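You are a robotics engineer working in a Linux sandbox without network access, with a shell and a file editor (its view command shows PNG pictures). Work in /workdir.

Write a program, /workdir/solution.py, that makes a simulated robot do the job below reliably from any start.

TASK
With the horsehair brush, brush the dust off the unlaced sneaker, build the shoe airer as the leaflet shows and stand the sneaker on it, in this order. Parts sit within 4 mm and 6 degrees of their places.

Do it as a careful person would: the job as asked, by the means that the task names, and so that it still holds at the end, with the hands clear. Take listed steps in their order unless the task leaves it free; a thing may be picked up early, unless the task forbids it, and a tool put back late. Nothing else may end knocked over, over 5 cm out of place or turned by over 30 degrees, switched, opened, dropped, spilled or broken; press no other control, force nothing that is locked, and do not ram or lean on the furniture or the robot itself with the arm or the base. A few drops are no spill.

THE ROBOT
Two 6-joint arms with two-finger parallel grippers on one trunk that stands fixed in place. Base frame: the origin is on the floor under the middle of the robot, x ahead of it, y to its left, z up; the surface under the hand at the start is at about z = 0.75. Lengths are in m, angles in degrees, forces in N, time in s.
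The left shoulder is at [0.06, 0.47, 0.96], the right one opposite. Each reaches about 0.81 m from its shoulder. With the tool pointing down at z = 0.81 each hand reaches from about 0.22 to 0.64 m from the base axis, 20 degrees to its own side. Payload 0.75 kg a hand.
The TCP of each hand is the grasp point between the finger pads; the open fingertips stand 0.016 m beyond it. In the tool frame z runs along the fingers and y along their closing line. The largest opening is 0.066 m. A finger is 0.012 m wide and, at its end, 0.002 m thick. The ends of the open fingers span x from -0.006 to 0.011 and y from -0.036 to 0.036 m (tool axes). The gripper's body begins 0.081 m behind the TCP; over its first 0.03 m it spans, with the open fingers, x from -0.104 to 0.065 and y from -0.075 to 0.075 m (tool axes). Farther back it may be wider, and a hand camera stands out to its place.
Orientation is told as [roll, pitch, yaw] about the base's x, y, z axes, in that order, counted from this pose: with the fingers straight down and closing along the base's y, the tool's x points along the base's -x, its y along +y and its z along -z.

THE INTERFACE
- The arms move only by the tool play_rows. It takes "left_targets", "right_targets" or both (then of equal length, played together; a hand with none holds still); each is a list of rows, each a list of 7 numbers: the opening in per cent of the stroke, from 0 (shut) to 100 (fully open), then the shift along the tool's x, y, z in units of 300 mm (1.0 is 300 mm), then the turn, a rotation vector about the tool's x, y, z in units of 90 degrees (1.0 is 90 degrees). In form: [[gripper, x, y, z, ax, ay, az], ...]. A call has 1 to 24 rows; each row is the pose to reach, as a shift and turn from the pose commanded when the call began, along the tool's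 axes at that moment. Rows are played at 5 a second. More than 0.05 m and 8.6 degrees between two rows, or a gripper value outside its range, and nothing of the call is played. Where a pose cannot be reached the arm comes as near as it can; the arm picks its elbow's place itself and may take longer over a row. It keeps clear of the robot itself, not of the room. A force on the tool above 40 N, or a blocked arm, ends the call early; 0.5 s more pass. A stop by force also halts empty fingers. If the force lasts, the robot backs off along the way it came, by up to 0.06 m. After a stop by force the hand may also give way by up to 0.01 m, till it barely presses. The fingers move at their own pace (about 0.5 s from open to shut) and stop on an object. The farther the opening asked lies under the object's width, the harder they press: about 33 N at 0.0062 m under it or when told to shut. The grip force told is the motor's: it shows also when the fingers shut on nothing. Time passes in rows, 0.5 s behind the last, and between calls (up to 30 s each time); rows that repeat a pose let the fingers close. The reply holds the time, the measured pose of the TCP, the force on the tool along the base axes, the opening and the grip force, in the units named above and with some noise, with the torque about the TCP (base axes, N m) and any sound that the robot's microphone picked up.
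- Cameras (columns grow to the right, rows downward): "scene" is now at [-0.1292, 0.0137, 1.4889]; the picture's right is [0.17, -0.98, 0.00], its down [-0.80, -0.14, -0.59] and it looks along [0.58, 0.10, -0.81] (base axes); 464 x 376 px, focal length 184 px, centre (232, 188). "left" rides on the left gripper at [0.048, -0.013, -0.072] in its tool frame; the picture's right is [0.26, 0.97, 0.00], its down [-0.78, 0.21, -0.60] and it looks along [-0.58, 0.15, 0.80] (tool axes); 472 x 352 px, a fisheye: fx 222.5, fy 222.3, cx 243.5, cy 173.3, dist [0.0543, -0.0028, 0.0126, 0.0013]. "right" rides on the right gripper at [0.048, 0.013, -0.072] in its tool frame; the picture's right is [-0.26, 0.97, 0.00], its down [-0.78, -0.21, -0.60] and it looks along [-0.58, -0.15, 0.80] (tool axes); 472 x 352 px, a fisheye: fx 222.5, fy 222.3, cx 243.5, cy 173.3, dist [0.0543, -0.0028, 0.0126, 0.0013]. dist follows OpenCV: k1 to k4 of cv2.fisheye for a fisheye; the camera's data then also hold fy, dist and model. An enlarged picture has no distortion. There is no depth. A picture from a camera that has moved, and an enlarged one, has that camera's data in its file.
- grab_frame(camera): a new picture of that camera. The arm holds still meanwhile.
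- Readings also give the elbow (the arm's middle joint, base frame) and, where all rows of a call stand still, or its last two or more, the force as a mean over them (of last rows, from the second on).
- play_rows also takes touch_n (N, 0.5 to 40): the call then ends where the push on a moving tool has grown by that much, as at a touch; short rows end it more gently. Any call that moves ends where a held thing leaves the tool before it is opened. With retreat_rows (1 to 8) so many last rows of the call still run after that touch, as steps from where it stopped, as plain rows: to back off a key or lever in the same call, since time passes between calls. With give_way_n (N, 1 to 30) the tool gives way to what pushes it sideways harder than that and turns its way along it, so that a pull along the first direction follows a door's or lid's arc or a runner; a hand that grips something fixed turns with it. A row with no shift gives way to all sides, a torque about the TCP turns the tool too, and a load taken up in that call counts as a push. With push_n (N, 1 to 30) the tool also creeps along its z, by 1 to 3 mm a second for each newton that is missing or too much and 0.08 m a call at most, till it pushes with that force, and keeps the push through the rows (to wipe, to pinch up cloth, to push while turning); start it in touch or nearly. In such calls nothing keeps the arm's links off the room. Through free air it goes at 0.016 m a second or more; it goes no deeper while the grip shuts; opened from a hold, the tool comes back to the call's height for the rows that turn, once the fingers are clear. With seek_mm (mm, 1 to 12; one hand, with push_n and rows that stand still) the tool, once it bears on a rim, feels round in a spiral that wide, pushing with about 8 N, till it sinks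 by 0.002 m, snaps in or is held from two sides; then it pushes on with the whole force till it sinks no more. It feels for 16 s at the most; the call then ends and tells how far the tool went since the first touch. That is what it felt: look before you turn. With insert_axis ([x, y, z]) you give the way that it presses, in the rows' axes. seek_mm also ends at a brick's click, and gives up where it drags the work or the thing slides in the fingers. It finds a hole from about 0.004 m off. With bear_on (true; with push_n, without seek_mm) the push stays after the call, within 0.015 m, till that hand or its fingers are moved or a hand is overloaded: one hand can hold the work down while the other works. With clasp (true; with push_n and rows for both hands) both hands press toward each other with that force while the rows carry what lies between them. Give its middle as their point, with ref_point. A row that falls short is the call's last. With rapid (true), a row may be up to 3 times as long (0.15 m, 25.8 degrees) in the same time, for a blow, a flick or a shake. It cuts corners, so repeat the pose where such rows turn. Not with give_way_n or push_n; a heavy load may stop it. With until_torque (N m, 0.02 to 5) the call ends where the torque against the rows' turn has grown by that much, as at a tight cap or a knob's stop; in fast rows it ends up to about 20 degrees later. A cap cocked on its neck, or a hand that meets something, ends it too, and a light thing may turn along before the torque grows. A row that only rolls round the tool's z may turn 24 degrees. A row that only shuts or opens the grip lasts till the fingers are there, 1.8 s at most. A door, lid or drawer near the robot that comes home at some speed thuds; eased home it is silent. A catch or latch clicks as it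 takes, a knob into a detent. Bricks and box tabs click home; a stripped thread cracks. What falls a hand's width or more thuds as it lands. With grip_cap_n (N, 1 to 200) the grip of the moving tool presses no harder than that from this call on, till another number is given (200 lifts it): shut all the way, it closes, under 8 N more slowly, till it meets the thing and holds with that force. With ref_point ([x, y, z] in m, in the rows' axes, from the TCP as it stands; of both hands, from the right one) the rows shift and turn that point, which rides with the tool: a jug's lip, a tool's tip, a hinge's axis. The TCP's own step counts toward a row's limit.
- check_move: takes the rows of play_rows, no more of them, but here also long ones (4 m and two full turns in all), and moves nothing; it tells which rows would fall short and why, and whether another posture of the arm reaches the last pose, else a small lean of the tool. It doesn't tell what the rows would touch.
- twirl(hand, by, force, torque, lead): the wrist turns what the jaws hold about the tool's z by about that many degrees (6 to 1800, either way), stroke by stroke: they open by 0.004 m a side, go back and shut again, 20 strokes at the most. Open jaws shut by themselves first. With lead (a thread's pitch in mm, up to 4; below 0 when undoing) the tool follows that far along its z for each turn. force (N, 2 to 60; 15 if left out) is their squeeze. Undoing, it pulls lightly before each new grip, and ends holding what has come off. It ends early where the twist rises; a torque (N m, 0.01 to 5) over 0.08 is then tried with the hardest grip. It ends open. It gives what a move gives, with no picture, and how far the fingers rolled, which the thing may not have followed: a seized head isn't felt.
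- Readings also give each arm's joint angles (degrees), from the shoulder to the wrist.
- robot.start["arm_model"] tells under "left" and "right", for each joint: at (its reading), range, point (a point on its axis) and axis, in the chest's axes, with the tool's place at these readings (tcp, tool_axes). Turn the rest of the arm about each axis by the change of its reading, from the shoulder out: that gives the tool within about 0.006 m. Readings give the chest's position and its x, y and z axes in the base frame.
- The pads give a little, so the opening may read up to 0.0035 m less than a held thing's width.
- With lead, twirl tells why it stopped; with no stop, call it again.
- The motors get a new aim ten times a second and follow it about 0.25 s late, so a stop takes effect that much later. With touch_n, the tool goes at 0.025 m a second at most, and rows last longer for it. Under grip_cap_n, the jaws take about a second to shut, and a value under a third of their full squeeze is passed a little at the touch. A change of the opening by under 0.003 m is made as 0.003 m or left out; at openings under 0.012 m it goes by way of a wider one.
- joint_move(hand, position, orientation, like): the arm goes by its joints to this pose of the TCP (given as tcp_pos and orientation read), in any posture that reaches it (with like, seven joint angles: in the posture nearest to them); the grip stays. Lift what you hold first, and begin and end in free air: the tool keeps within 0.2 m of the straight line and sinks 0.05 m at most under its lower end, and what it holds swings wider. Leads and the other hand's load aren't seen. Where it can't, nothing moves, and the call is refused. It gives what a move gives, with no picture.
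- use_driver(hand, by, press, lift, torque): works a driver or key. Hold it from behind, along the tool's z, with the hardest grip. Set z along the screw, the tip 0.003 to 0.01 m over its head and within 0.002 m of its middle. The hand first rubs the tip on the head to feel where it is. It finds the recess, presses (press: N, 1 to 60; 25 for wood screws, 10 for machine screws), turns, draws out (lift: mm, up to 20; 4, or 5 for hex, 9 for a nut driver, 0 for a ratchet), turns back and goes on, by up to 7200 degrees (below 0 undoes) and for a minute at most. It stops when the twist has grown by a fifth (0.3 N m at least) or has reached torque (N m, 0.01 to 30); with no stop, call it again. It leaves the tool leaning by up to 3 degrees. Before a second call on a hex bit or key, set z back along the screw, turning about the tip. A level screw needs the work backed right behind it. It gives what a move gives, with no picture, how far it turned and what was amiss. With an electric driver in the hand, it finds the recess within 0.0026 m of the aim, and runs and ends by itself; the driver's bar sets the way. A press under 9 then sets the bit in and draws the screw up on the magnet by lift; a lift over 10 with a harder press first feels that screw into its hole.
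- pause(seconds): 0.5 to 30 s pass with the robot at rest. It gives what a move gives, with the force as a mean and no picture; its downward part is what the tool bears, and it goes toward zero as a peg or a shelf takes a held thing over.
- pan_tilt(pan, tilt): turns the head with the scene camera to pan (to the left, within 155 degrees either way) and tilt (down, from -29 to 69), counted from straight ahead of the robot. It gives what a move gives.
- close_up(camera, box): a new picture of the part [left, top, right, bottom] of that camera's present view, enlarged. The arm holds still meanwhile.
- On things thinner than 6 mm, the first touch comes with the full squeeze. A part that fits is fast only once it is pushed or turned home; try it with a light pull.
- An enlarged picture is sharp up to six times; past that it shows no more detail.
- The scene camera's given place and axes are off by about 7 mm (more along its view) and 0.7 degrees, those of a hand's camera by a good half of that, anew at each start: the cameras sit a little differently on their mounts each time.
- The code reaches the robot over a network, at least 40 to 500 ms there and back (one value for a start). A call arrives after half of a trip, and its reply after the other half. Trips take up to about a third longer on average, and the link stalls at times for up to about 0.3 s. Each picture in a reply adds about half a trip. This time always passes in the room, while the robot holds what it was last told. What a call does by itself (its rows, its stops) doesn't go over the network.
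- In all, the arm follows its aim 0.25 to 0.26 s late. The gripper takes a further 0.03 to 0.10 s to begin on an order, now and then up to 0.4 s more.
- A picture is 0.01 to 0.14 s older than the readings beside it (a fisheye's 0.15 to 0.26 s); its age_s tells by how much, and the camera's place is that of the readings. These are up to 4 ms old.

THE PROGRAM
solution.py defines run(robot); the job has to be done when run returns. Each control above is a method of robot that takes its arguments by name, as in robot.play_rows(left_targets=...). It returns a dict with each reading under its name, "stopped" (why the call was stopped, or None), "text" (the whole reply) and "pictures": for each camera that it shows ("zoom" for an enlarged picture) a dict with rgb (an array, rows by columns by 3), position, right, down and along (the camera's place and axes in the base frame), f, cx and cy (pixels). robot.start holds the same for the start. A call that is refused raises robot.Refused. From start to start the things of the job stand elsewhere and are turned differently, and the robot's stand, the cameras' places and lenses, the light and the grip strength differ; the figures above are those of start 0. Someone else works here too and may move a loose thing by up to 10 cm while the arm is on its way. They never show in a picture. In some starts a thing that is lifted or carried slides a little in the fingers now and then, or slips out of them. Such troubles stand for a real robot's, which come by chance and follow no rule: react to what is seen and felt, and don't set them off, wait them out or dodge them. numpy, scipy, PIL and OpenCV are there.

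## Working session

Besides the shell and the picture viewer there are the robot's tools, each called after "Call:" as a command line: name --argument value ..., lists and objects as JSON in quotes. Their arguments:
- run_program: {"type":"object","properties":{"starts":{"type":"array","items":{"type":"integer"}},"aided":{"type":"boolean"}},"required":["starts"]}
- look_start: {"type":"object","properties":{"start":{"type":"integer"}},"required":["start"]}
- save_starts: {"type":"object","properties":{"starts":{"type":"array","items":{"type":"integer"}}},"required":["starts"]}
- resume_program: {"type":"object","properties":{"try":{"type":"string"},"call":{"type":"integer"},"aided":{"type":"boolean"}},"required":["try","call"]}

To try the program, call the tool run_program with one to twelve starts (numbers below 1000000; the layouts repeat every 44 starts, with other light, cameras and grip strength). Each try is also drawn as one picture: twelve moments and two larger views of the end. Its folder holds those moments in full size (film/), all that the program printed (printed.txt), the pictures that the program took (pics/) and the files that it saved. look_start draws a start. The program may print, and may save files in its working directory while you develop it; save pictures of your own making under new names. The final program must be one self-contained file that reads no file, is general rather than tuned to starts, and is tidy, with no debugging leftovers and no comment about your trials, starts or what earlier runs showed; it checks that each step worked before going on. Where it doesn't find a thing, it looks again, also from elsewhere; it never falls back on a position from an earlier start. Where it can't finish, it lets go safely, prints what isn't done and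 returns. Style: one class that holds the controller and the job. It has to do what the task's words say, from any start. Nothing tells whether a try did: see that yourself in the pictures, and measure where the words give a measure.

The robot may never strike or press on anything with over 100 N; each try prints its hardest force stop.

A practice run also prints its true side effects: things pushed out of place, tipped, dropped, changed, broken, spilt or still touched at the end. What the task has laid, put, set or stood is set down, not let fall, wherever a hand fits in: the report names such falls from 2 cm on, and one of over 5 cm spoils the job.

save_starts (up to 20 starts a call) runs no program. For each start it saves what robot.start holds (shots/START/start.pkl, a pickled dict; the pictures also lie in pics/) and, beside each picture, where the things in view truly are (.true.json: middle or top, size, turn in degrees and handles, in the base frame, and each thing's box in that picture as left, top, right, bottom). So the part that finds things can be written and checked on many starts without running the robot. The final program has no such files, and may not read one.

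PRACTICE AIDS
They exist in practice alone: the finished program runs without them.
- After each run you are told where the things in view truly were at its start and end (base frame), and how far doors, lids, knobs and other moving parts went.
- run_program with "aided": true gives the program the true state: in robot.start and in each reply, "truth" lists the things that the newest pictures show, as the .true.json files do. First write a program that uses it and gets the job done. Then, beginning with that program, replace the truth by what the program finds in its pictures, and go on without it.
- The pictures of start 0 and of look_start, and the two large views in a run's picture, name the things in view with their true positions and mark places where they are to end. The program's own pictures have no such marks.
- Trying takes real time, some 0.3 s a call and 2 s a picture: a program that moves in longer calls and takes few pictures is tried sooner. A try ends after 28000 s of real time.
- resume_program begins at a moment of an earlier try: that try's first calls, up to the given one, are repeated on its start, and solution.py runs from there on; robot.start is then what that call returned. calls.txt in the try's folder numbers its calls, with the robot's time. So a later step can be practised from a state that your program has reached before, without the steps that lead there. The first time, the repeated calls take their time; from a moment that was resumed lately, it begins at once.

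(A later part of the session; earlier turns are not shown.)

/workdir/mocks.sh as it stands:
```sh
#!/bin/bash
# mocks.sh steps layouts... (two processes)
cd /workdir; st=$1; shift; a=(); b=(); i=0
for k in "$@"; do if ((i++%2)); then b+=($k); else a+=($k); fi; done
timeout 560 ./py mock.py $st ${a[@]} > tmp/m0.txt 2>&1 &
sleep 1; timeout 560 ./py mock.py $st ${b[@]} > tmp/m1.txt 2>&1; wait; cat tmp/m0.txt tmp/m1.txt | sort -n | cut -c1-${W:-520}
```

```bash
cd /workdir && cat src/i_handle.py
```

```text
    # ------------------------------------------------------------ places

    def slot(self, k):
        return [make_place(shift((2 * k - 1) * SLOT_X, 0, SLOT_FLOOR), self.foot, SLIDE_IN)]

    def notch(self, k):
        """Where a bar lies in a pair of notches, either way round."""
        ends = [apply(inverse(world(self.foot)) @ world(side), np.r_[0, NOTCHES[k]] * MM)
                for side in self.sides]
        yaw = math.atan2(*(ends[1] - ends[0])[1::-1]) / DEG
        middle = shift(0, (ends[0][1] + ends[1][1]) / 2, SLOT_FLOOR + NOTCHES[k][1] * MM)
        return [make_place(middle @ spin(z=yaw + flip), self.foot, DROP_IN) for flip in (0, 180)]

    def perch(self):
        """Where the sneaker stands: toe up the slope of the slats, heel at the heel stop."""
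        return [make_place(shift(0, -33.6 * MM, 72.9 * MM) @ spin(y=-7.85, z=-90), self.foot, BACK_IN)]

    def brush_places(self):
        """Where the brush was, and near enough to that for a hand that hardly reaches."""
        home = world(self.brush.home)
        return self.vacant(self.brush, [
            make_place(shift(x, y) @ home, None, [step @ lean for step in LAY_DOWN],
                       cost + math.hypot(x, y) / 0.01)
            for x, y in ((0, 0), (-0.012, 0), (-0.025, 0), (-0.015, -0.02), (-0.015, 0.02))
            for cost, lean in BRUSH_LEANS[:5]])

    def shelves(self, thing):
        """Where a thing may wait for another hand or another grasp."""
        if thing is self.sneaker:
            return self.vacant(thing, [
                make_place(shift(x, y, -BOARD_THICKNESS) @ spin(z=yaw), self.board, cost=5 * (x - y + 0.05))
                for x in (0.19, 0.22) for y in (0.14, 0.18, 0.22) for yaw in (-105, -90, -75, 75, 90, 105)])
        if thing is self.brush:
            return [make_place(shift(0, y, SLOT_FLOOR) @ spin(z=yaw), self.foot)
                    for y in (-0.06, 0, 0.06) for yaw in (-110, -90, -70, 70, 90, 110)]
        if thing in self.sides:
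            return []
        flat = [make_place(shift(-0.02, -0.175) @ spin(z=yaw), self.board) for yaw in (0, 180)]
        return self.vacant(thing, flat + [place for k in range(1, 6) for place in self.notch(k)],
                           [self.board] + self.sides)

    def vacant(self, thing, places, supports=()):
        """The places at which a thing is clear of all others, and of the brush's own place."""
        others = [other for other in self.known if other is not thing and other not in supports]
        if self.brush.home and thing is not self.brush:
            others.append(frame(None, self.brush.home, self.brush.shape))
        return [place for place in places if all(
            distance(frame(None, place, part.shape), other, 9 * MM) > 8 * MM
            for part in thing.parts[:2] for other in others)]

    # ------------------------------------------------------------ planning

    def strain(self, arm, thing, tool, at=None):
        """The cost of having a hand open round a thing; infinite if it can't be there. If the
        thing's pose is given, the hand has to keep clear of it, too."""
        above = backed_off(tool, 0.045)
        joints = joints_for(arm, tool) if within_reach(arm, tool) and within_reach(arm, above) else None
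        if joints is None or leeway(arm, joints) < 6 * DEG or joints_for(arm, above) is None:
            return math.inf
        before = arm.held, thing.parent, thing.at
        arm.held, thing.parent, thing.at = None, None, shift(z=-1) if at is None else at
        room = self.clearance(arm, joints, thing.gape, [self.table, self.board] + thing.parts, 15 * MM)
        arm.held, thing.parent, thing.at = before
        if room < 2 * MM:
            return math.inf
        return 30 * MM / room - 2 + max(0, stretch(arm, tool) - 0.57) / 0.015 + abs(joints[5]) / 2

    def holds(self, thing, start, arms, grasps):
        """The ways to get hold of a thing at a pose, or where it is if none is given. Each comes
        with the least that it can cost, the cheapest first."""
        for arm in arms:
            if start is None and arm.held is thing:
                return [(0, arm, Record(at=inverse(arm.hold.at @ thing.at), leans=[]))]
        free = [arm for arm in arms if arm.held is None or arm.held is thing]
        return sorted(((grasp.cost + 2 * self.shunned.count(grasp), arm, grasp)
                       for arm in free for grasp in grasps or thing.grasps), key=lambda way: way[0])

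    def plan(self, thing, places, arms, grasps=None, start=None):
        """The cheapest way for one hand to take a thing to one of some places, or just to take it."""
        best = Record(cost=math.inf)
        holds, start = self.holds(thing, start, arms, grasps), world(thing) if start is None else start
        goals = [(place, world(place) @ place.entry[-1])
                 for place in sorted(places, key=COST) if place.cost < math.inf]
        for least, arm, grasp in holds:
            near = [(place, goal) for place, goal in goals if within_reach(arm, goal @ grasp.at)]
            if places and not (near and least + near[0][0].cost < best.cost - 0.5):
                continue
            cost, lean = math.inf if grasp.leans else 0, None
            for more, tilt in grasp.leans:
                if least + more < min(cost, best.cost - 0.5):
                    total = least + more + self.strain(arm, thing, start @ tilt @ grasp.at, start @ tilt)
                    cost, lean = (total, tilt) if total < cost else (cost, lean)
            for place, goal in near or [(None, None)]:
                total = cost
                if place and cost + place.cost < best.cost - 0.5:
                    total += place.cost + self.strain(arm, thing, goal @ grasp.at)
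                    total += norm(turn_of(goal @ inverse(start))) / 3
                elif place:
                    break
                if total < best.cost:
                    best = Record(cost=total, arm=arm, grasp=grasp, lean=lean, place=place)
        return best

    # ------------------------------------------------------------ handling

    def watch(self, arm, thing):
        """Measure a thing that a hand is about to take."""
        view = self.view_of(thing, 40 * MM) if thing is self.sneaker else self.hand_view(arm)
        if not self.measure([view], [thing], [(thing, spread([2, 2, 0.3], [0.2, 0.2, 1.5]))], arm, least=0.68):
            raise RuntimeError('the %s is not where it was' % thing.name)

    def watch_load(self, arm, place=None):
        """Measure how a thing sits in the fingers, and where the hand and the airer are.
        Returns the last picture."""
        thing = arm.held
        self.check_load(arm)
        views = [] if thing is self.sneaker else [self.hand_view(arm)]
        if place or thing in (self.sneaker, self.brush):
            views.append(self.view_of(thing, 30 * MM if place else 5 * MM))
        things, loose = [thing], [(arm.hold, thing.play)]
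        if place and place.parent is self.foot:
            things.append(self.foot)
            loose.append((self.foot, spread([1, 1, 0], [0, 0, 0.4])))
        hold = arm.hold.at
        tests = [(0, 1, 0.75)] + [(swing, 4, 0.75) for swing in (0, 20, -20, 40, -40)] + [(0, 1, 0.55)]
        for swing, scale, least in tests:
            arm.hold.at = spin(y=swing) @ hold
            if self.measure(views, things, [(node, scale * doubt) for node, doubt in loose], arm,
                            24 * scale, least):
                return views[-1]
        raise RuntimeError('the %s has shifted in the fingers' % thing.name)

    def check_load(self, arm):
        if not fits_between(arm.held, arm.width):
            raise RuntimeError('the %s is not in the fingers' % arm.held.name)

    def tool_for(self, arm, at):
        """The tool's pose that brings a hand's load to a pose."""
        return at @ inverse(arm.hold.at @ arm.held.at)

    def pick(self, thing, way):
        arm, self.grasp = way.arm, way.grasp

        def above(height):
            return backed_off(world(thing) @ way.lean @ way.grasp.at, height)

        arm.opening = thing.gape
        self.travel(arm, drawn_in(arm, above(thing.depth + 0.03)))
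        self.watch(arm, thing)
        self.go(arm, above(thing.depth + 0.008), pace=10 * MM)
        self.watch(arm, thing)
        self.go(arm, above(thing.depth + 0.002), above(0), pace=6 * MM)
        if norm(gap(arm.tool.at, above(0))[:3]) > 3 * MM:
            self.go(arm, above(0))
        if norm(gap(arm.tool.at, above(0))[:3]) > 6 * MM:
            raise RuntimeError('the fingers met something beside the %s' % thing.name)
        # The fingers centre the thing between them; what is off along their faces stays.
        arm.hold.at = moved(np.eye(4), gap(np.eye(4), inverse(arm.tool.at) @ above(0)) * (1, 0, 1, 0, 1, 0))
        self.grip(arm, 0, 2)
        if not fits_between(thing, arm.width):
            self.grip(arm, thing.gape)
            raise RuntimeError('the fingers did not close on the %s' % thing.name)
        back = rolled_back(way.lean, arm.width) if thing is self.brush else np.eye(4)
        arm.origin = make_place(thing.at, thing.parent, [step @ way.lean @ back for step in DROP_IN])
        arm.held, thing.parent, thing.at = thing, arm.hold, inverse(way.grasp.at) @ back
        thing.home = thing.home or arm.origin
        self.lift(arm, 0.03)
        self.check_load(arm)

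    def put(self, arm, place):
        """Lower the load into a place, and let go once it is down."""
        thing = arm.held

        def way_in(aside=0):
            return [self.tool_for(arm, world(place) @ shift(aside, aside) @ step) for step in place.entry]

        self.travel(arm, drawn_in(arm, shift(z=0.025) @ way_in()[0]))
        for aside in np.array([0, 0, 1, -1, 0, 1.8, -1.8]) * MM:
            self.watch_load(arm, place)
            self.go(arm, way_in(aside)[0])
            self.watch_load(arm, place)
            self.go(arm, *way_in(aside)[1:], pace=3.5 * MM)
            self.watch_load(arm, place)
            if misplaced(thing, world(place) @ place.entry[-1])[2] < 1.8 * thing.slack:
                return self.release(arm, place)
            self.lift(arm, 0.03)
        raise RuntimeError('the %s does not go into its place' % thing.name)

    def release(self, arm, place):
        thing, arm.held = arm.held, None
        thing.parent, thing.at = place.parent, place.at
        self.grip(arm, thing.gape)
        self.go(arm, drawn_in(arm, backed_off(arm.tool.at, thing.depth + 0.02)), pace=10 * MM)
        self.park(arm)
        self.refresh(thing)

    def carry(self, thing, way):
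        if way.cost == math.inf:
            raise RuntimeError('no hand can take the %s where it is to go' % thing.name)
        if way.arm.held is not thing:
            self.pick(thing, way)
        if way.place:
            self.put(way.arm, way.place)

    def relay(self, thing, places, arms, grasps=None):
        """The cheapest way to a shelf from which one of the given hands can take a thing on."""
        shelves = self.shelves(thing)
        for shelf in shelves:
            shelf.cost += 4 + self.plan(thing, places, arms, grasps, world(shelf)).cost
        return self.plan(thing, shelves, self.arms) if shelves else Record(cost=math.inf)

    def bring(self, thing, places, arms, grasps=None):
        """Take a thing to one of some places, or with none given just take it; by way of a shelf
        if one grasp can hardly do that."""
        if all(arm.held is not thing for arm in self.arms):
            self.refresh(thing)
        way = self.plan(thing, places, arms, grasps)
        relay = self.relay(thing, places, arms, grasps) if way.cost > 10 else way
        if relay.cost < way.cost:
            self.carry(thing, relay)
            way = self.plan(thing, places, arms, grasps)
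        self.carry(thing, way)
        return way
```

```bash
cd /workdir && cat src/j_brush.py src/k_job.py src/z_run.py
```

```text
    # ------------------------------------------------------------ brushing

    def brush_tool(self, at, brush, patch, k, offset):
        """The right tool's pose with the bristles at a patch's kth point, or off it along the
        patch's axes, for a pose of the sneaker."""
        return self.tool_for(self.arms[1], at @ shift(*patch.points[k] + patch.axes @ offset) @ brush)

    def brush_choices(self, patch):
        """The best ways to hold the brush to a patch that keep the hands apart."""
        left, right = self.arms
        choices = []
        for brush in brush_poses(patch, np.sign(self.tool_for(right, np.eye(4))[0, 3])):
            tools = [self.brush_tool(world(self.sneaker), brush.at, patch, *end) for end in STROKE_ENDS]
            if all(distance(frame(tool, None, PALM), part, 20 * MM) > 15 * MM
                   for tool in tools for part in left.body[:-1] + self.sneaker.parts):
                choices.append(brush)
        return sorted(choices, key=COST)[:8]

    def stations(self, patch):
        """Where to hold the sneaker, low over the foot and with a patch in the scene camera's view,
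        and how to hold the brush to that patch."""
        facing, brushes = spin(z=-math.atan2(*patch.axes[1::-1, 2]) / DEG), self.brush_choices(patch)
        for tilt, heading in itertools.product((0, 15, 30), range(150, 286, 15)):
            turned = spin(y=-tilt, z=heading) @ facing
            middle = world(self.foot)[:3, 3] - (0, 0, apply(turned, self.sneaker.corners)[:, 2].min())
            shown = unit(self.head.at[:3, 3] - middle) @ apply(turned, patch.axes[:, 2])
            cost = tilt / 30 + abs(heading - 210) / 90 + 12 * max(0, 0.55 - shown)
            for x, y, z, brush in itertools.product((-0.04, 0.03, 0.1), (-0.04, 0.03, 0.1),
                                                    (0.045, 0.075, 0.11, 0.15), brushes):
                yield Record(at=shift(*middle + (x, y, z)) @ turned, brush=brush.at, postures=[],
                             cost=cost + brush.cost + 15 * z)

    def reaches(self, patch, way):
        """Whether the hands reach all of a patch; adds their postures and efforts to the way."""
        left, right = self.arms
        way.joints = joints_for(left, self.tool_for(left, way.at))
        if way.joints is None:
            return False
        for end in (*STROKE_ENDS, (-1, STAND_OFF)):
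            way.postures.append(joints_for(right, self.brush_tool(way.at, way.brush, patch, *end)))
            if way.postures[-1] is None or np.ptp(way.postures, axis=0).max() > 0.6:
                return False
        way.cost += effort(left, way.joints) + max(effort(right, joints) for joints in way.postures) - 2.3
        return True

    def has_room(self, patch, way):
        """Whether both hands can get to their poses and have room there."""
        left, right = self.arms
        if self.clearance(left, way.joints, left.width) < 15 * MM:
            return False
        set_body(left, way.joints, left.width)
        free = (all(self.clearance(right, posture, right.width, self.sneaker.parts) > 10 * MM
                    for posture in way.postures)
                and self.route(right, true_forward(right, way.postures[-1])[0], (0, 30 * MM, 12 * MM)))
        set_body(left, left.joints, left.width)
        return free and self.route(left, self.tool_for(left, way.at))

    def station(self, patch):
        """The easiest way to have both hands at a patch."""
        ways = sorted(self.stations(patch), key=COST)
        while ways:
            way = ways.pop(0)
            if way.postures:
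                if self.has_room(patch, way):
                    return way
            elif self.reaches(patch, way):
                bisect.insort(ways, way, key=COST)
        raise RuntimeError('the brush does not reach a part of the sneaker')

    def rub(self, patch, brush, depth):
        """Run the bristles to and fro over a patch, then take the brush away. Both arms give way
        to the push, so after each round the strokes are shifted by what they have missed."""
        right, at, offset = self.arms[1], world(self.sneaker), np.array([0, 0, -depth])
        clear = self.brush_tool(at, brush, patch, -1, STAND_OFF)
        self.travel(right, clear)
        self.check_load(right)
        for _ in range(3):
            tools = [self.brush_tool(at, brush, patch, k, offset) for k in range(len(patch.points))]
            planned = self.go(right, *tools, pace=20 * MM)
            reached = (inverse(world(self.sneaker)) @ world(self.brush) @ inverse(brush))[:3, 3]
            missed = (patch.points[-1] - reached) @ patch.axes[:, 1]
            offset[1] = np.clip(offset[1] + 0.8 * missed, -8 * MM, 14 * MM)
            right.joints = planned  # lest the servo make up for the push
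        self.go(right, clear, pace=20 * MM)
        self.rest_brush()

    def rest_brush(self):
        """Hold the brush out of the way and side-on to the scene camera, and measure it."""
        right, spot = self.arms[1], apply(world(self.board), (-0.02, -0.29, 0.17))
        sight = spot - self.head.at[:3, 3]
        self.travel(right, drawn_in(right, pose(spot) @ spin(z=math.atan2(sight[0], -sight[1]) / DEG) @ DOWN))
        self.watch_load(right)

    def hues(self, patch):
        """How blue the spots of a patch look; not a number where they don't show plain leather.
        The dust is beige, so this grows as it comes off."""
        view = self.watch_load(self.arms[0])
        colours = np.log(cv2.GaussianBlur(view.rgb, (0, 0), 1.5) + 1)
        hues, square = colours[..., 2] - colours[..., 0], np.ones((7, 7))
        steep = cv2.morphologyEx(np.dstack([hues, colours[..., 1] / 4]), cv2.MORPH_GRADIENT, square)
        hues[(steep.max(2) > 0.07) | (view.rgb.mean(2) < 70)] = np.nan
        hues = sample(hues, project(view, apply(world(self.sneaker), patch.spots))[0])
        return np.where(hues > np.fmax.reduce(hues, None) - 0.15, hues, np.nan)

    def clean(self, patch):
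        """Brush a patch, each time more firmly, till its hue has changed much at once, or has
        changed and changes no more."""
        if max(norm(turn_of(arm.hold.at)) for arm in self.arms) > 26 * DEG:
            raise RuntimeError('the brush or the sneaker has turned in the fingers')
        left, way = self.arms[0], self.station(patch)
        self.travel(left, self.tool_for(left, way.at))
        self.settle(left)
        hues = self.hues(patch)
        for depth in (8, 10, 13):
            self.rub(patch, way.brush, depth * MM)
            before, hues = hues, self.hues(patch)
            changes = (hues - before)[np.isfinite(hues - before)]
            change = np.median(changes) if len(changes) > 5 else 0
            patch.gain += change
            if change > 0.026 or change < 0.006 and patch.gain > 0.012:
                break
        self.dusty.remove(patch)
    # ------------------------------------------------------------ the job

    def prepare(self):
        """Get the hands out of the way, find the things and calibrate cameras and arms."""
        for arm in self.arms[::-1]:
            self.calibrate_camera(arm)
            self.lift(arm, max(PARKED[arm.name][2, 3] - arm.tool.at[2, 3], 0), 25 * MM)
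            self.park(arm)
        self.survey()
        for group, centre, extent in ((self.slats, (0.01, -0.26, 0), (0.1, 0.13)),
                                      ([self.heel_stop], (0.01, -0.32, 0), (0.1, 0.1)),
                                      ([self.brush], (0.2, -0.1, 0), (0.1, 0.12)),
                                      ([self.sneaker], (0.25, 0.15, 0), (0.12, 0.16))):
            self.find(group, apply(world(self.board), centre), extent)
        for arm in self.arms:
            self.calibrate_arm(arm)

    def brush_sneaker(self):
        """The left hand holds the sneaker by one wall while the right one brushes the other side."""
        left, right = self.arms
        while self.dusty:
            if not right.held:
                self.bring(self.brush, [], [right], BRUSHING_GRASPS)
                self.rest_brush()
            sides = {patch.side for patch in self.dusty}
            grasps = [grasp for side in sides for grasp in PINCHES[-side]]
            if left.held:
                self.carry(self.sneaker, self.relay(self.sneaker, [], [left], grasps))
            grasp = self.bring(self.sneaker, [], [left], grasps).grasp
            self.watch_load(left)
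            for patch in [patch for patch in self.dusty if grasp in PINCHES[-patch.side]]:
                self.clean(patch)
        if left.held:
            self.carry(self.sneaker, self.relay(self.sneaker, self.perch(), [left]))
        if np.median([patch.gain for patch in self.patches]) < 0.008:
            raise RuntimeError('the sneaker looks as dusty as before')

    def return_brush(self):
        if self.arms[1].held or norm(gap(world(self.brush), world(self.brush.home))[:3]) > 0.04:
            places = self.brush_places()
            if not places:
                raise RuntimeError('the place of the brush is taken')
            self.bring(self.brush, places, self.arms)
        offset = gap(world(self.brush), world(self.brush.home))
        if norm(offset[:3]) > 0.04 or norm(offset[3:]) > 25 * DEG:
            raise RuntimeError('the brush is not back in its place')

    def install(self, group, places):
        """Bring the nearest of some like things to a place, till one sits there."""
        for share in (0.7, 0.7, 0.7, 0.85, 1):
            if any(thing in self.known and sits(thing, places, share) for thing in group):
                return
            if share < 1:
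                goal = world(places[0])[:3, 3]
                self.bring(min(group, key=lambda thing: norm(world(thing)[:3, 3] - goal)), places, self.arms)
        raise RuntimeError('the %s does not sit in its place' % group[0].name)

    def build_airer(self):
        """As the leaflet shows: the sides, the heel stop at their low end, and the five slats."""
        self.refresh(self.foot)
        for k in (1, 0):
            self.install([self.sides[k]], self.slot(k))
        self.install([self.heel_stop], self.notch(0))
        loose = list(self.slats)
        for k in range(1, 6):
            self.install(loose, self.notch(k))
            loose = [slat for slat in loose if not sits(slat, self.notch(k))]
        for bar in self.slats + [self.heel_stop]:
            self.refresh(bar)
            if not any(sits(bar, self.notch(k)) for k in range(6)):
                raise RuntimeError('the %s has left its notches' % bar.name)

    def stand_sneaker(self):
        self.install([self.sneaker], self.perch())

    def let_go(self, arm):
        """Set down what a hand holds, if need be without seeing it, and park the hand."""
        if arm.held and arm.width < 2.5 * MM:
            attach(arm.held, None)
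            self.known.remove(arm.held)
            arm.held = None
        if arm.held:
            thing = arm.held
            way = self.plan(thing, [arm.origin] + self.shelves(thing), [arm])
            place = way.place if way.cost < math.inf else arm.origin
            with contextlib.suppress(RuntimeError):
                self.put(arm, place)
            if arm.held:
                steps = [drawn_in(arm, self.tool_for(arm, world(place) @ step)) for step in place.entry]
                self.travel(arm, drawn_in(arm, shift(z=0.025) @ steps[0]))
                self.go(arm, *steps, pace=4 * MM)
                self.release(arm, place)
        self.park(arm)

    def recover(self):
        """After a mishap: empty and park both hands, and look at everything anew."""
        self.shunned.append(self.grasp)
        for arm in self.arms:
            self.let_go(arm)
        for thing in [thing for thing in self.known if thing is not self.board]:
            with contextlib.suppress(RuntimeError):
                self.refresh(thing)

    def insist(self, step):
        """Do a step, which goes on from wherever it has got to. Returns the trouble, if it lasts."""
        for attempt in range(12):
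            try:
                if attempt:
                    self.recover()
                return step()
            except (RuntimeError, self.robot.Refused) as error:
                trouble = str(error)
        return trouble

    def work(self):
        steps = {'finding the things': self.prepare, 'brushing the sneaker': self.brush_sneaker,
                 'putting the brush back': self.return_brush, 'building the airer': self.build_airer,
                 'standing the sneaker on the airer': self.stand_sneaker}
        for k, step in enumerate(steps.values()):
            trouble = self.insist(step)
            if trouble:
                for arm in self.arms:
                    with contextlib.suppress(RuntimeError, self.robot.Refused):
                        self.let_go(arm)
                print('Stopped, as %s. Not done: %s.' % (trouble, ', '.join(list(steps)[k:])))
                return
        print('The sneaker is brushed and stands on the airer.')


def run(robot):
    ShoeCare(robot).work()
```

```bash
cd /workdir && cat wrap.py mock.py; ls runs | tail -5
```

```text
# ======== dev wrapper
import pickle, traceback, time as _time
np.set_printoptions(precision=2,suppress=True,linewidth=200)
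def mmdeg(g): return np.r_[g[:3]/MM,g[3:]/DEG].round(1)
def P(a): return '(%.0f %.0f %.1f y%.1f)'%(*(a[:3,3]/MM),yaw_of(a))
class Spy:
    def __init__(s,robot): s._r=robot; s.start=robot.start; s.Refused=robot.Refused; s.log=[('start',{},robot.start)]; s.n=0
    def __getattr__(s,name):
        def f(**kw):
            r=getattr(s._r,name)(**kw); s.log.append((name,kw,r)); s.n+=1
            if r.get('clock',0)>globals().get('MAX_CLOCK',1e9): raise KeyboardInterrupt
            if r.get('stopped'): log('STOP',r['stopped'][:150])
            return r
        return f
LOG=[]; SPY=[None]; HV=[]
def log(*a): LOG.append('#%d '%SPY[0].n+' '.join(str(x) for x in a))
def truth(r):
    T={}
    for x in r.get('truth') or []: T.setdefault(x['name'],[]).append(x)
    return T
def draw(view,things,wanted=None,s=2,gamma=.7):
    im=(255*(view.rgb[:,:,::-1]/255.)**gamma).astype(np.uint8); im=cv2.resize(im,None,fx=s,fy=s,interpolation=cv2.INTER_CUBIC)
    e=visible_edges(view,things,wanted or things)
    if len(e.points):
      for p,c in zip(project(view,e.points)[0],e.contrast):
        x,y=np.round((p+.5)*s-.5).astype(int); im[y:y+2,x:x+2]=(0,0,255) if norm(c)>.2 else (255,255,0)
    return im
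_fit=fit; LAST=[None]
def fit(views,things,wanted,free,tries=1):
    r=_fit(views,things,wanted,free,tries); LAST[0]=(r,wanted); return r
TN={'side':'notched airer side','slat':'airer slat','heel stop':'heel stop','brush':'horsehair brush','sneaker':'unlaced sneaker','foot':'airer foot','board':'airer parts board'}
class Dev(ShoeCare):
    tfoot=None
    def err(s,thing):
        """estimate minus truth, relative to the foot (mm), from the newest picture"""
        for n,kw,r in s.robot.log[:-3:-1] if hasattr(s.robot,'log') else []:
            T=truth(r)
            if 'airer foot' in T: s.tfoot=T['airer foot'][0]
            if T.get(TN[thing.name]) and s.tfoot:
                c=apply(world(thing),(thing.corners.min(0)+thing.corners.max(0))/2)-world(s.foot)[:3,3]+(0,0,BOARD_TOP)
                f=np.r_[s.tfoot['centre'][:2],0]; t=min(T[TN[thing.name]],key=lambda t:norm(np.array(t['centre'])-f-c)); tc=np.array(t['centre'])-f
                return 'TRUE(%.0f %.0f %.0f y%.0f t%.0f) err(%.1f %.1f %.1f)'%(*tc/MM,t['yaw'],t['tilt'],*(c-tc)/MM)
        return ''
    def measure(self,views,things,loose,arm=None,*a,**kw):
        t0=_time.process_time(); before=[n.at.copy() for n,_ in loose]; tb=arm.tool.at.copy() if arm else None; thing=things[0]
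        ok=super().measure(views,things,loose,arm,*a,**kw); n=self.robot.n; r,wanted=LAST[0]
        cnt=['%d/%d'%(r.met[own].sum(),r.count[own].sum()) for own in ([p in t.parts for p in wanted] for t in things)]
        log(' m',thing.name,'OK' if ok else 'BAD',*cnt,'s%.2f'%r.support,P(world(thing)),self.err(thing),'tool%s'%mmdeg(gap(tb,arm.tool.at)) if arm else '',*['%s%s'%(getattr(x,'name',''),mmdeg(gap(b,x.at))) for b,(x,_) in zip(before,loose)][:2],'%.1fs'%(_time.process_time()-t0))
        ims=[draw(v,self.in_sight(),wanted) for v in views]; h=max(i.shape[0] for i in ims)
        cv2.imwrite('m%04d_%d.jpg'%(n,getattr(self,'_k',0)),np.hstack([np.pad(i,((0,h-i.shape[0]),(0,0),(0,0))) for i in ims]),[1,85]); self._k=getattr(self,'_k',0)+1
        return ok
    def find(s,group,*a):
        log('FIND',group[0].name); super().find(group,*a); log('FOUND',*[P(world(t))+s.err(t) for t in group])
    def pick(s,thing,way):
        log('PICK',thing.name,way.arm.name,'cost %.1f'%way.cost,'grasp',mmdeg(gap(DOWN,way.grasp.at)).round(),'lean %.0f'%(turn_of(way.lean)[0]/DEG),'t=%.0f'%s.clock()); super().pick(thing,way); log(' picked w=%.1f'%(way.arm.width/MM))
    def put(s,arm,place):
        log('PUT',arm.held.name,arm.name,P(inverse(world(s.foot))@world(place))); s._place=place; super().put(arm,place)
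    def watch_load(s,arm,place=None):
        v=s._v=super().watch_load(arm,place)
        if place: log('  off place',rel(world(place),world(arm.held)),'F',s.force(arm))
        return v
    def release(s,arm,place):
        thing=arm.held; super().release(arm,place); log('RELEASED',thing.name,'off',rel(world(place),world(thing)),'misplaced',(misplaced(thing,world(place))/MM).round(1),s.err(thing),'t=%.0f'%s.clock())
    def last(s,key):
        return next((r[key] for n,kw,r in s.robot.log[::-1] if key in r),0)
    def clock(s): return s.last('clock')
    def force(s,arm): return np.round(s.last(arm.name+'_force')).astype(int)
    def clean(s,patch):
        s._h=[]; super().clean(patch); d=np.diff(s._h,axis=0).reshape(len(s._h)-1,-1)
        log('CLEAN',s.patches.index(patch),'gain %.3f'%patch.gain,(np.nanmedian(d,1)*1000).round(),np.isfinite(d).sum(1),'holds',*[mmdeg(gap(np.eye(4),a.hold.at)).round() for a in s.arms],'t=%.0f'%s.clock())
    def hues(s,p):
        h=super().hues(p); s._h.append(h); v=s._v
        HV.append(dict(kind='hue',n=s.robot.n,patch=s.patches.index(p),rgb=v.rgb.astype(np.uint8),f=v.f,centre=v.centre,at=inverse(world(s.sneaker))@world(v.camera),world=world(s.sneaker),hold=s.arms[0].hold.at,tool=s.arms[0].tool.at,g=s.sneaker.at))
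        return h
    def rub(s,p,b,d):
        R=s.arms[1]; e=dict(kind='rub',n=s.robot.n,patch=s.patches.index(p),brush=b,depth=d,hold=R.hold.at.copy(),g=s.brush.at,world=world(s.sneaker),errors=R.errors.copy()); HV.append(e); super().rub(p,b,d); e['hold2']=R.hold.at.copy(); e['n2']=s.robot.n
    def station(s,p):
        t0=_time.process_time(); w=super().station(p); log('STATION',s.patches.index(p),'cost %.1f'%w.cost,P(w.at),'%.0fs'%(_time.process_time()-t0)); return w
    def recover(s):
        log('RECOVER')
        try: super().recover()
        except Exception as e: log('TROUBLE in recover',repr(e),where(e)); raise
    def insist(s,step):
        def logged():
            try: return step()
            except Exception as e:
                log('TROUBLE',repr(e),where(e),'t=%.0f'%s.clock()); s.troubles=getattr(s,'troubles',0)+1; checkpoint(s,'t%d'%s.troubles)
                if s.troubles>=globals().get('MAX_TROUBLES',99): raise KeyboardInterrupt
                raise
        checkpoint(s,step.__name__); return super().insist(logged)
def where(e): return '<'.join(f.name for f in traceback.extract_tb(e.__traceback__)[:0:-1])
def checkpoint(s,name):
    pickle.dump({k:v for k,v in s.__dict__.items() if k not in('robot','_v')},open('cp_%s.pkl'%name,'wb')); log('CHECKPOINT',name)
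def renew(s):
    """give a checkpoint's things the present shapes and kinds"""
    for ts,shapes,kind in (([s.board],[BOARD,CLEATS],FIXTURE_KIND),([s.foot],[FOOT],FIXTURE_KIND),(s.sides,[SIDE],SIDE_KIND),([s.heel_stop],[HEEL_STOP],HEEL_STOP_KIND),(s.slats,[SLAT],SLAT_KIND),([s.brush],BRUSH,BRUSH_KIND),([s.sneaker],SNEAKER,SNEAKER_KIND)):
        for t in ts:
            t.__dict__.update(kind)
            for p,sh in zip(t.parts,shapes): p.shape=sh
    for p,sh in zip(s.room,(TABLE,PLATFORM,KEEP_OUT)): p.shape=sh
    for a in s.arms:
        for p,sh in zip(a.body+[a.pod],FINGERS+KNUCKLES+[PALM,FOREARM,CAMERA_POD]): p.shape=sh
    s.shunned=[]
def shot(name,*views):
    ims=[(255*(v.rgb[:,:,::-1]/255.)**.8).astype(np.uint8) for v in views]; h=max(i.shape[0] for i in ims)
    cv2.imwrite('s_%s.png'%name,np.hstack([np.pad(i,((0,h-i.shape[0]),(0,0),(0,0))) for i in ims]))
def look(s,arm,aim,d,dist,half=.12,off=(-12,0)):
    d=unit(np.array(d,float)); best=None
    for roll in range(0,360,20):
        x=unit(np.cross(d,(0,0,1.))); C=pose(aim-d*dist,np.array([x,np.cross(d,x),d]).T)@spin(z=roll)@spin(*off)
        t=C@inverse(arm.camera.at); q=joints_for(arm,t)
        if q is None or t[2,2]>-.1: continue
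        if (best is None or -t[2,2]>best[0]) and s.clearance(arm,q,arm.width)>.022: best=(-t[2,2],t)
    if not best: log('no look'); return []
    s.travel(arm,best[1]); v=s.hand_view(arm); h=np.array([472,352])*half; c=np.clip(project(v,aim)[0],h,np.array([472,352])-h)
    return [v,make_view(s.robot.close_up(camera=arm.name,box=np.r_[c-h,c+h].tolist())['pictures']['zoom'],arm.camera)]
def tru(s,name):
    for n,kw,r in s.robot.log[::-1]:
        t=truth(r).get(name)
        if t: return [{k:x[k] for k in ('centre','yaw','tilt','foot_top_z') if k in x} for x in t]
def rel(a,b): return mmdeg(gap(np.eye(4),inverse(a)@b))
def run(robot):
    spy=SPY[0]=Spy(robot)
    if 'RESUME' in globals(): s=Dev.__new__(Dev); s.__dict__.update(pickle.load(open(RESUME,'rb'))); s.robot=spy; renew(s)
    else: s=Dev(spy)
    try: experiment(s,truth(robot.start))
    except KeyboardInterrupt: print('too many troubles')
    except Exception: print(traceback.format_exc()); log(traceback.format_exc())
    finally:
        checkpoint(s,'end'); pickle.dump(HV,open('hv.pkl','wb')); pickle.dump(spy.log,open('log.pkl','wb')); open('dev.txt','w').write('\n'.join(LOG)+'\n')
# kinematic mock of the whole job: ./py mock.py layouts...
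from off import *
import random
class Mock(ShoeCare):
    t=0; pics=0
    def drive(s,arm,path):
        s.t+=len(path)*.2+.8*(1+len(path)//24); arm.joints=path[-1]; set_body(arm,arm.joints,arm.width)
    def grip(s,arm,o,rows=3): s.t+=1.4; arm.opening=o; arm.width=o if o else s._w
    def settle(s,arm): s.t+=1
    def hand_view(s,arm): s.pics+=1; s.t+=.4
    def view_of(s,*a): s.pics+=1; s.t+=.4; return 1
    def measure(s,*a,**k): s.t+=.4; return True
    def hues(s,p): s.watch_load(s.arms[0]); p.n=getattr(p,'n',0)+1; return np.full(9,.03*(p.n>1))
    def pick(s,thing,way):
        s._w=sum(thing.widths)/2 if thing is not s.sneaker else .008; way.arm.width=thing.gape; g=way.grasp.at
        s.out.append('%s:%s%.0f'%(thing.name[:5],way.arm.name[0].upper(),way.cost)+('/lean%.0f'%(turn_of(way.lean)[0]/DEG) if abs(way.lean[1,2])>.01 else '')); super().pick(thing,way)
    def put(s,arm,place):
        s.out.append('>%.0f,%.0f'%tuple((inverse(world(s.board))@world(place))[:2,3]/MM)); super().put(arm,place)
    def clean(s,p):
        super().clean(p); L=s.arms[0]
        if p.axes[2,2]>.35 and s.slip<22: s.slip+=4; L.hold.at=L.hold.at@L.held.at@shift(-.066,0,.075)@spin(y=4)@shift(.066,0,-.075)@inverse(L.held.at)
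        if sum(q.side==p.side for q in s.dusty)==0: s.slip=0
def trial(k,steps,seed=None):
    s=world_of(k); s.__class__=Mock; s.out=[]; s.slip=0; t0=time.process_time()
    if seed is not None:
        r=np.random.default_rng(seed)
        for a in s.arms: a.errors[:6]=r.normal(size=6)*ERRORS[:6]; a.errors[-3:]=r.normal(size=3)*5*MM; put_arm(s,a,PARKED[a.name])
    have=[t for t in s.slats+[s.heel_stop] if t in s.known]
    for t,y in zip(s.slats+[s.heel_stop],(-.17,-.213,-.256,-.299,-.342,-.385)):
        if t not in s.known:
            for y in (-.385,-.342,-.299,-.256,-.213,-.17):
                t.at=world(s.board)@shift(0,y)
                if all(distance(t,o,.02)>.01 for o in have): break
            s.known.append(t); have.append(t)
    for st in steps:
        t1=s.t
        try:
            if st=='quick_brush': s.dusty=[p for i,p in enumerate(s.patches) if i in (8,20)]; [setattr(p,'gain',1) for p in s.patches]; s.brush_sneaker()
            else: getattr(s,st)()
            s.out.append('[%.0fs]'%(s.t-t1))
        except RuntimeError as e:
            s.out.append('FAIL %s: %s'%(st,e)); s.out.append(' < '.join(f.name for f in traceback.extract_tb(e.__traceback__)[:0:-1])); pickle.dump({k:v for k,v in s.__dict__.items() if k!='robot'},open('/workdir/tmp/fail%d.pkl'%k,'wb')); break
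    print(k,' '.join(s.out),'cpu %.0f pics %d'%(time.process_time()-t0,s.pics),flush=True); return s
if __name__=='__main__':
    steps=[{'b':'brush_sneaker','q':'quick_brush','r':'return_brush','a':'build_airer','s':'stand_sneaker'}[c] for c in sys.argv[1]]
    for k in sys.argv[2:]: trial(int(k),steps,int(k))
029_start223
029_start229
029_start231
029_start237
rp91
```

```bash
cd /workdir && W=420 ./mocks.sh qras 0 1 2 3 4 5 6 7 8 9 10 11 12 13 14 15 16 17 18 19
```

```text
0 brush:R9/lean8 >0,-60 brush:R2 sneak:L13 >220,220 sneak:L15 >190,220 [205s] >0,-60 brush:R3 >193,-97 [53s] side:L1 >58,0 side:L1 >-58,0 heel :R20/lean-30 >0,-66 heel :L1 >0,110 slat:L9/lean-10 >0,66 slat:L7/lean-20 >0,22 slat:R9/lean20 >0,-22 slat:R1 >0,-66 slat:R3/lean-10 >0,-110 [317s] sneak:L9 >0,-34 [33s] cpu 41 pics 157
1 brush:R8/lean8 >0,-60 brush:R2 sneak:L37/lean-28 >220,220 sneak:L13 >220,220 sneak:L15 >190,220 [247s] >152,-124 [22s] side:L1 >58,0 side:L1 >-58,0 heel :R17/lean-24 >0,-66 heel :L1 >0,110 slat:L10/lean-10 >0,66 slat:R6 >0,22 slat:R6/lean-10 >0,-22 slat:R2 >0,-66 slat:R3/lean-10 >0,-110 [310s] sneak:L9 >0,-34 [33s] cpu 26 pics 154
2 brush:R11/lean8 >0,-60 brush:R2 sneak:L13 >220,220 sneak:L15 >190,220 [209s] >0,-60 brush:R4 >178,-87 [57s] side:L1 >58,0 side:L1 >-58,0 heel :R17/lean-24 >0,-66 heel :L1 >0,110 slat:R12 >0,-66 slat:L6 >0,66 slat:R7 >0,-66 slat:L1 >0,22 slat:R4 >0,-22 slat:R2 >0,-66 slat:R3/lean-10 >0,-110 [368s] sneak:L9 >0,-34 [33s] cpu 51 pics 175
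3 brush:R2 sneak:L13 >220,220 sneak:L15 >190,220 [177s] >175,-92 [23s] side:L1 >58,0 side:L1 >-58,0 heel :R16/lean-30 >0,110 slat:R8 >0,66 slat:R2 >0,22 slat:R2 >0,-22 slat:R2 >0,-66 slat:R3/lean-10 >0,-110 [273s] sneak:L8 >0,-34 [33s] cpu 22 pics 130
4 brush:L9/lean8 >0,-60 brush:R2 sneak:L14 >220,220 sneak:L15 >190,220 [208s] >166,-128 [23s] side:L1 >58,0 side:L1 >-58,0 heel :R17/lean-24 >0,-66 heel :L1 >0,110 slat:L11/lean-10 >0,66 slat:L7/lean-20 >0,22 slat:R4 >0,-22 slat:R2 >0,-66 slat:R3/lean-10 >0,-110 [312s] sneak:L9 >0,-34 [33s] cpu 39 pics 148
5 brush:R2 sneak:L37/lean-28 >220,220 sneak:L13 >220,220 sneak:L15 >190,220 [213s] >187,-120 [23s] side:L1 >58,0 side:L1 >-58,0 heel :R16/lean-24 >0,110 slat:R8 >0,66 slat:R2 >0,22 slat:R2 >0,-22 slat:R2 >0,-66 slat:R3/lean-10 >0,-110 [272s] sneak:L8 >0,-34 [33s] cpu 22 pics 136
6 brush:R1 sneak:L13 >220,220 sneak:L15 >190,220 [174s] >166,-129 [23s] side:L1 >58,0 side:L1 >-58,0 heel :R17/lean-24 >0,22 heel :L1 >0,110 slat:R12 >0,-22 slat:L6 >0,66 slat:R3 >0,22 slat:R2 >0,-22 slat:R2 >0,-66 slat:R3/lean-10 >0,-110 [336s] sneak:L9 >0,-34 [33s] cpu 45 pics 148
7 brush:R7/lean8 >0,-60 brush:R1 sneak:L17/lean-14 >220,220 sneak:L15 >190,220 [192s] >171,-117 [21s] side:L2 >58,0 side:L1 >-58,0 heel :R17/lean-24 >0,22 heel :L1 >0,110 slat:R11/lean10 >0,66 slat:R2 >0,22 slat:R2 >0,-22 slat:R2 >0,-66 slat:R3/lean-10 >0,-110 [306s] sneak:L9 >0,-34 [33s] cpu 35 pics 148
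8 brush:R3/lean8 sneak:L13 >220,220 sneak:L15 >220,220 [174s] >181,-104 [21s] side:L1 >58,0 side:L1 >-58,0 heel :R17/lean-24 >0,22 heel :L1 >0,110 slat:R12 >0,-22 slat:L6 >0,66 slat:R3 >0,22 slat:R2 >0,-22 slat:R2 >0,-66 slat:R3/lean-10 >0,-110 [337s] sneak:L8 >0,-34 [33s] cpu 42 pics 148
9 brush:R2/lean8 sneak:L34/lean-21 >220,220 sneak:L13 >220,220 sneak:L15 >220,220 [212s] >195,-131 [23s] side:L1 >58,0 side:L1 >-58,0 heel :R17/lean-24 >0,22 heel :L1 >0,110 slat:R12 >0,-22 slat:L6 >0,66 slat:R2 >0,22 slat:R7/lean-20 >0,-22 slat:R2 >0,-66 slat:R3/lean-10 >0,-110 [340s] sneak:L8 >0,-34 [33s] cpu 38 pics 154
10 brush:R2/lean8 sneak:L23/lean-28 >220,220 sneak:L15 >220,220 [183s] >161,-119 [22s] side:L1 >58,0 side:L1 >-58,0 heel :R17/lean-24 >0,22 heel :L1 >0,110 slat:R12 >0,-22 slat:L6 >0,66 slat:R3 >0,22 slat:R2 >0,-22 slat:R2 >0,-66 slat:R3/lean-10 >0,-110 [337s] sneak:L8 >0,-34 [33s] cpu 44 pics 148
11 brush:L10 >0,-60 brush:R3 sneak:L13 >220,220 sneak:L15 >190,220 [209s] >0,-60 brush:L3 >170,-130 [62s] side:L1 >58,0 side:L1 >-58,0 heel :R18/lean-24 >0,-110 heel :L1 >0,110 slat:L7 >0,66 slat:L2 >0,22 slat:L2/lean-10 >0,-22 slat:L4/lean-10 >0,-66 slat:R5/lean-10 >0,-110 [312s] sneak:L9 >0,-34 [33s] cpu 42 pics 157
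12 brush:L8 >0,-60 brush:R3 sneak:L14 >220,220 sneak:L15 >190,220 [212s] >0,-60 brush:L1 >190,-65 [57s] side:L1 >58,0 side:L1 >-58,0 heel :L16/lean-30 >0,110 slat:L7 >0,66 slat:L2 >0,22 slat:L2/lean-10 >0,-22 slat:L4/lean-10 >0,-66 slat:R4/lean-10 >0,-110 [284s] sneak:L9 >0,-34 [33s] cpu 37 pics 148
13 brush:R9/lean8 >0,-60 brush:R2 sneak:L13 >220,220 sneak:L15 >190,220 [206s] >0,-60 brush:R3 >193,-114 [53s] side:L1 >58,0 side:L1 >-58,0 heel :R17/lean-24 >0,-66 heel :L1 >0,110 slat:L15/lean20 >0,66 slat:L6/lean-20 >0,22 slat:R4 >0,-22 slat:R2 >0,-66 slat:R3/lean-10 >0,-110 [313s] sneak:L9 >0,-34 [33s] cpu 63 pics 157
14 brush:R11/lean8 >0,-60 brush:R2 sneak:L15 >220,220 sneak:L15 >190,220 [211s] >0,-60 brush:R5 >167,-109 [57s] side:L1 >58,0 side:L1 >-58,0 heel :R17/lean-24 >0,-66 heel :L1 >0,110 slat:R11 >0,-66 slat:L6 >0,66 slat:R10 >0,-66 slat:L1 >0,22 slat:R5 >0,-22 slat:R2 >0,-66 slat:R3/lean-10 >0,-110 [370s] sneak:L9 >0,-34 [33s] cpu 67 pics 175
15 brush:R8/lean8 >0,-60 brush:R1 sneak:L13 >220,220 sneak:L15 >190,220 [207s] >180,-133 [22s] side:L1 >58,0 side:L1 >-58,0 heel :R17/lean-24 >0,-22 heel :L1 >0,110 slat:L10/lean-10 >0,66 slat:R7 >0,22 slat:R3 >0,-22 slat:R2 >0,-66 slat:R3/lean-10 >0,-110 [312s] sneak:L9 >0,-34 [33s] cpu 43 pics 148
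16 brush:L10/lean8 >0,-60 brush:R2 sneak:L13 >220,220 sneak:L15 >190,220 [208s] >0,-60 brush:L4 >194,-72 [57s] side:L1 >58,0 side:L1 >-58,0 heel :R17/lean-24 >0,-66 heel :L1 >0,110 slat:L11/lean-10 >0,66 slat:L9/lean-20 >0,22 slat:R4 >0,-22 slat:R3 >0,-66 slat:R2/lean-10 >0,-110 [311s] sneak:L9 >0,-34 [33s] cpu 51 pics 157
17 brush:L15/lean16 >0,-60 brush:R2 sneak:L20/lean-21 >220,220 sneak:L15 >190,220 [218s] >0,-60 brush:L8 >172,-102 [57s] side:L1 >58,0 side:L1 >-58,0 heel :R17/lean-24 >0,-66 heel :L1 >0,110 slat:R13 >0,-66 slat:L6 >0,66 slat:R8 >0,-66 slat:L2 >0,22 slat:R6/lean-10 >0,-22 slat:R3 >0,-66 slat:R3/lean-10 >0,-110 [371s] sneak:L9 >0,-34 [33s] cpu 58 pics 175
18 brush:R3/lean-8 sneak:L13 >220,220 sneak:L15 >190,220 [176s] >180,-131 [22s] side:L1 >58,0 side:L1 >-58,0 heel :R17/lean-24 >0,-22 heel :L1 >0,110 slat:L9/lean-10 >0,66 slat:R7 >0,22 slat:R3 >0,-22 slat:R2 >0,-66 slat:R3/lean-10 >0,-110 [310s] sneak:L9 >0,-34 [33s] cpu 24 pics 139
19 brush:R14/lean-22 >0,-60 brush:R2 sneak:L15 >220,220 sneak:L15 >190,220 [212s] >0,-60 brush:R8 >175,-118 [52s] side:L1 >58,0 side:L1 >-58,0 heel :R18/lean-24 >0,-22 heel :L1 >0,110 slat:R13 >0,-22 slat:L6 >0,66 slat:R6 >0,22 slat:R3 >0,-22 slat:R2 >0,-66 slat:R3/lean-10 >0,-110 [338s] sneak:L9 >0,-34 [33s] cpu 53 pics 166
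```

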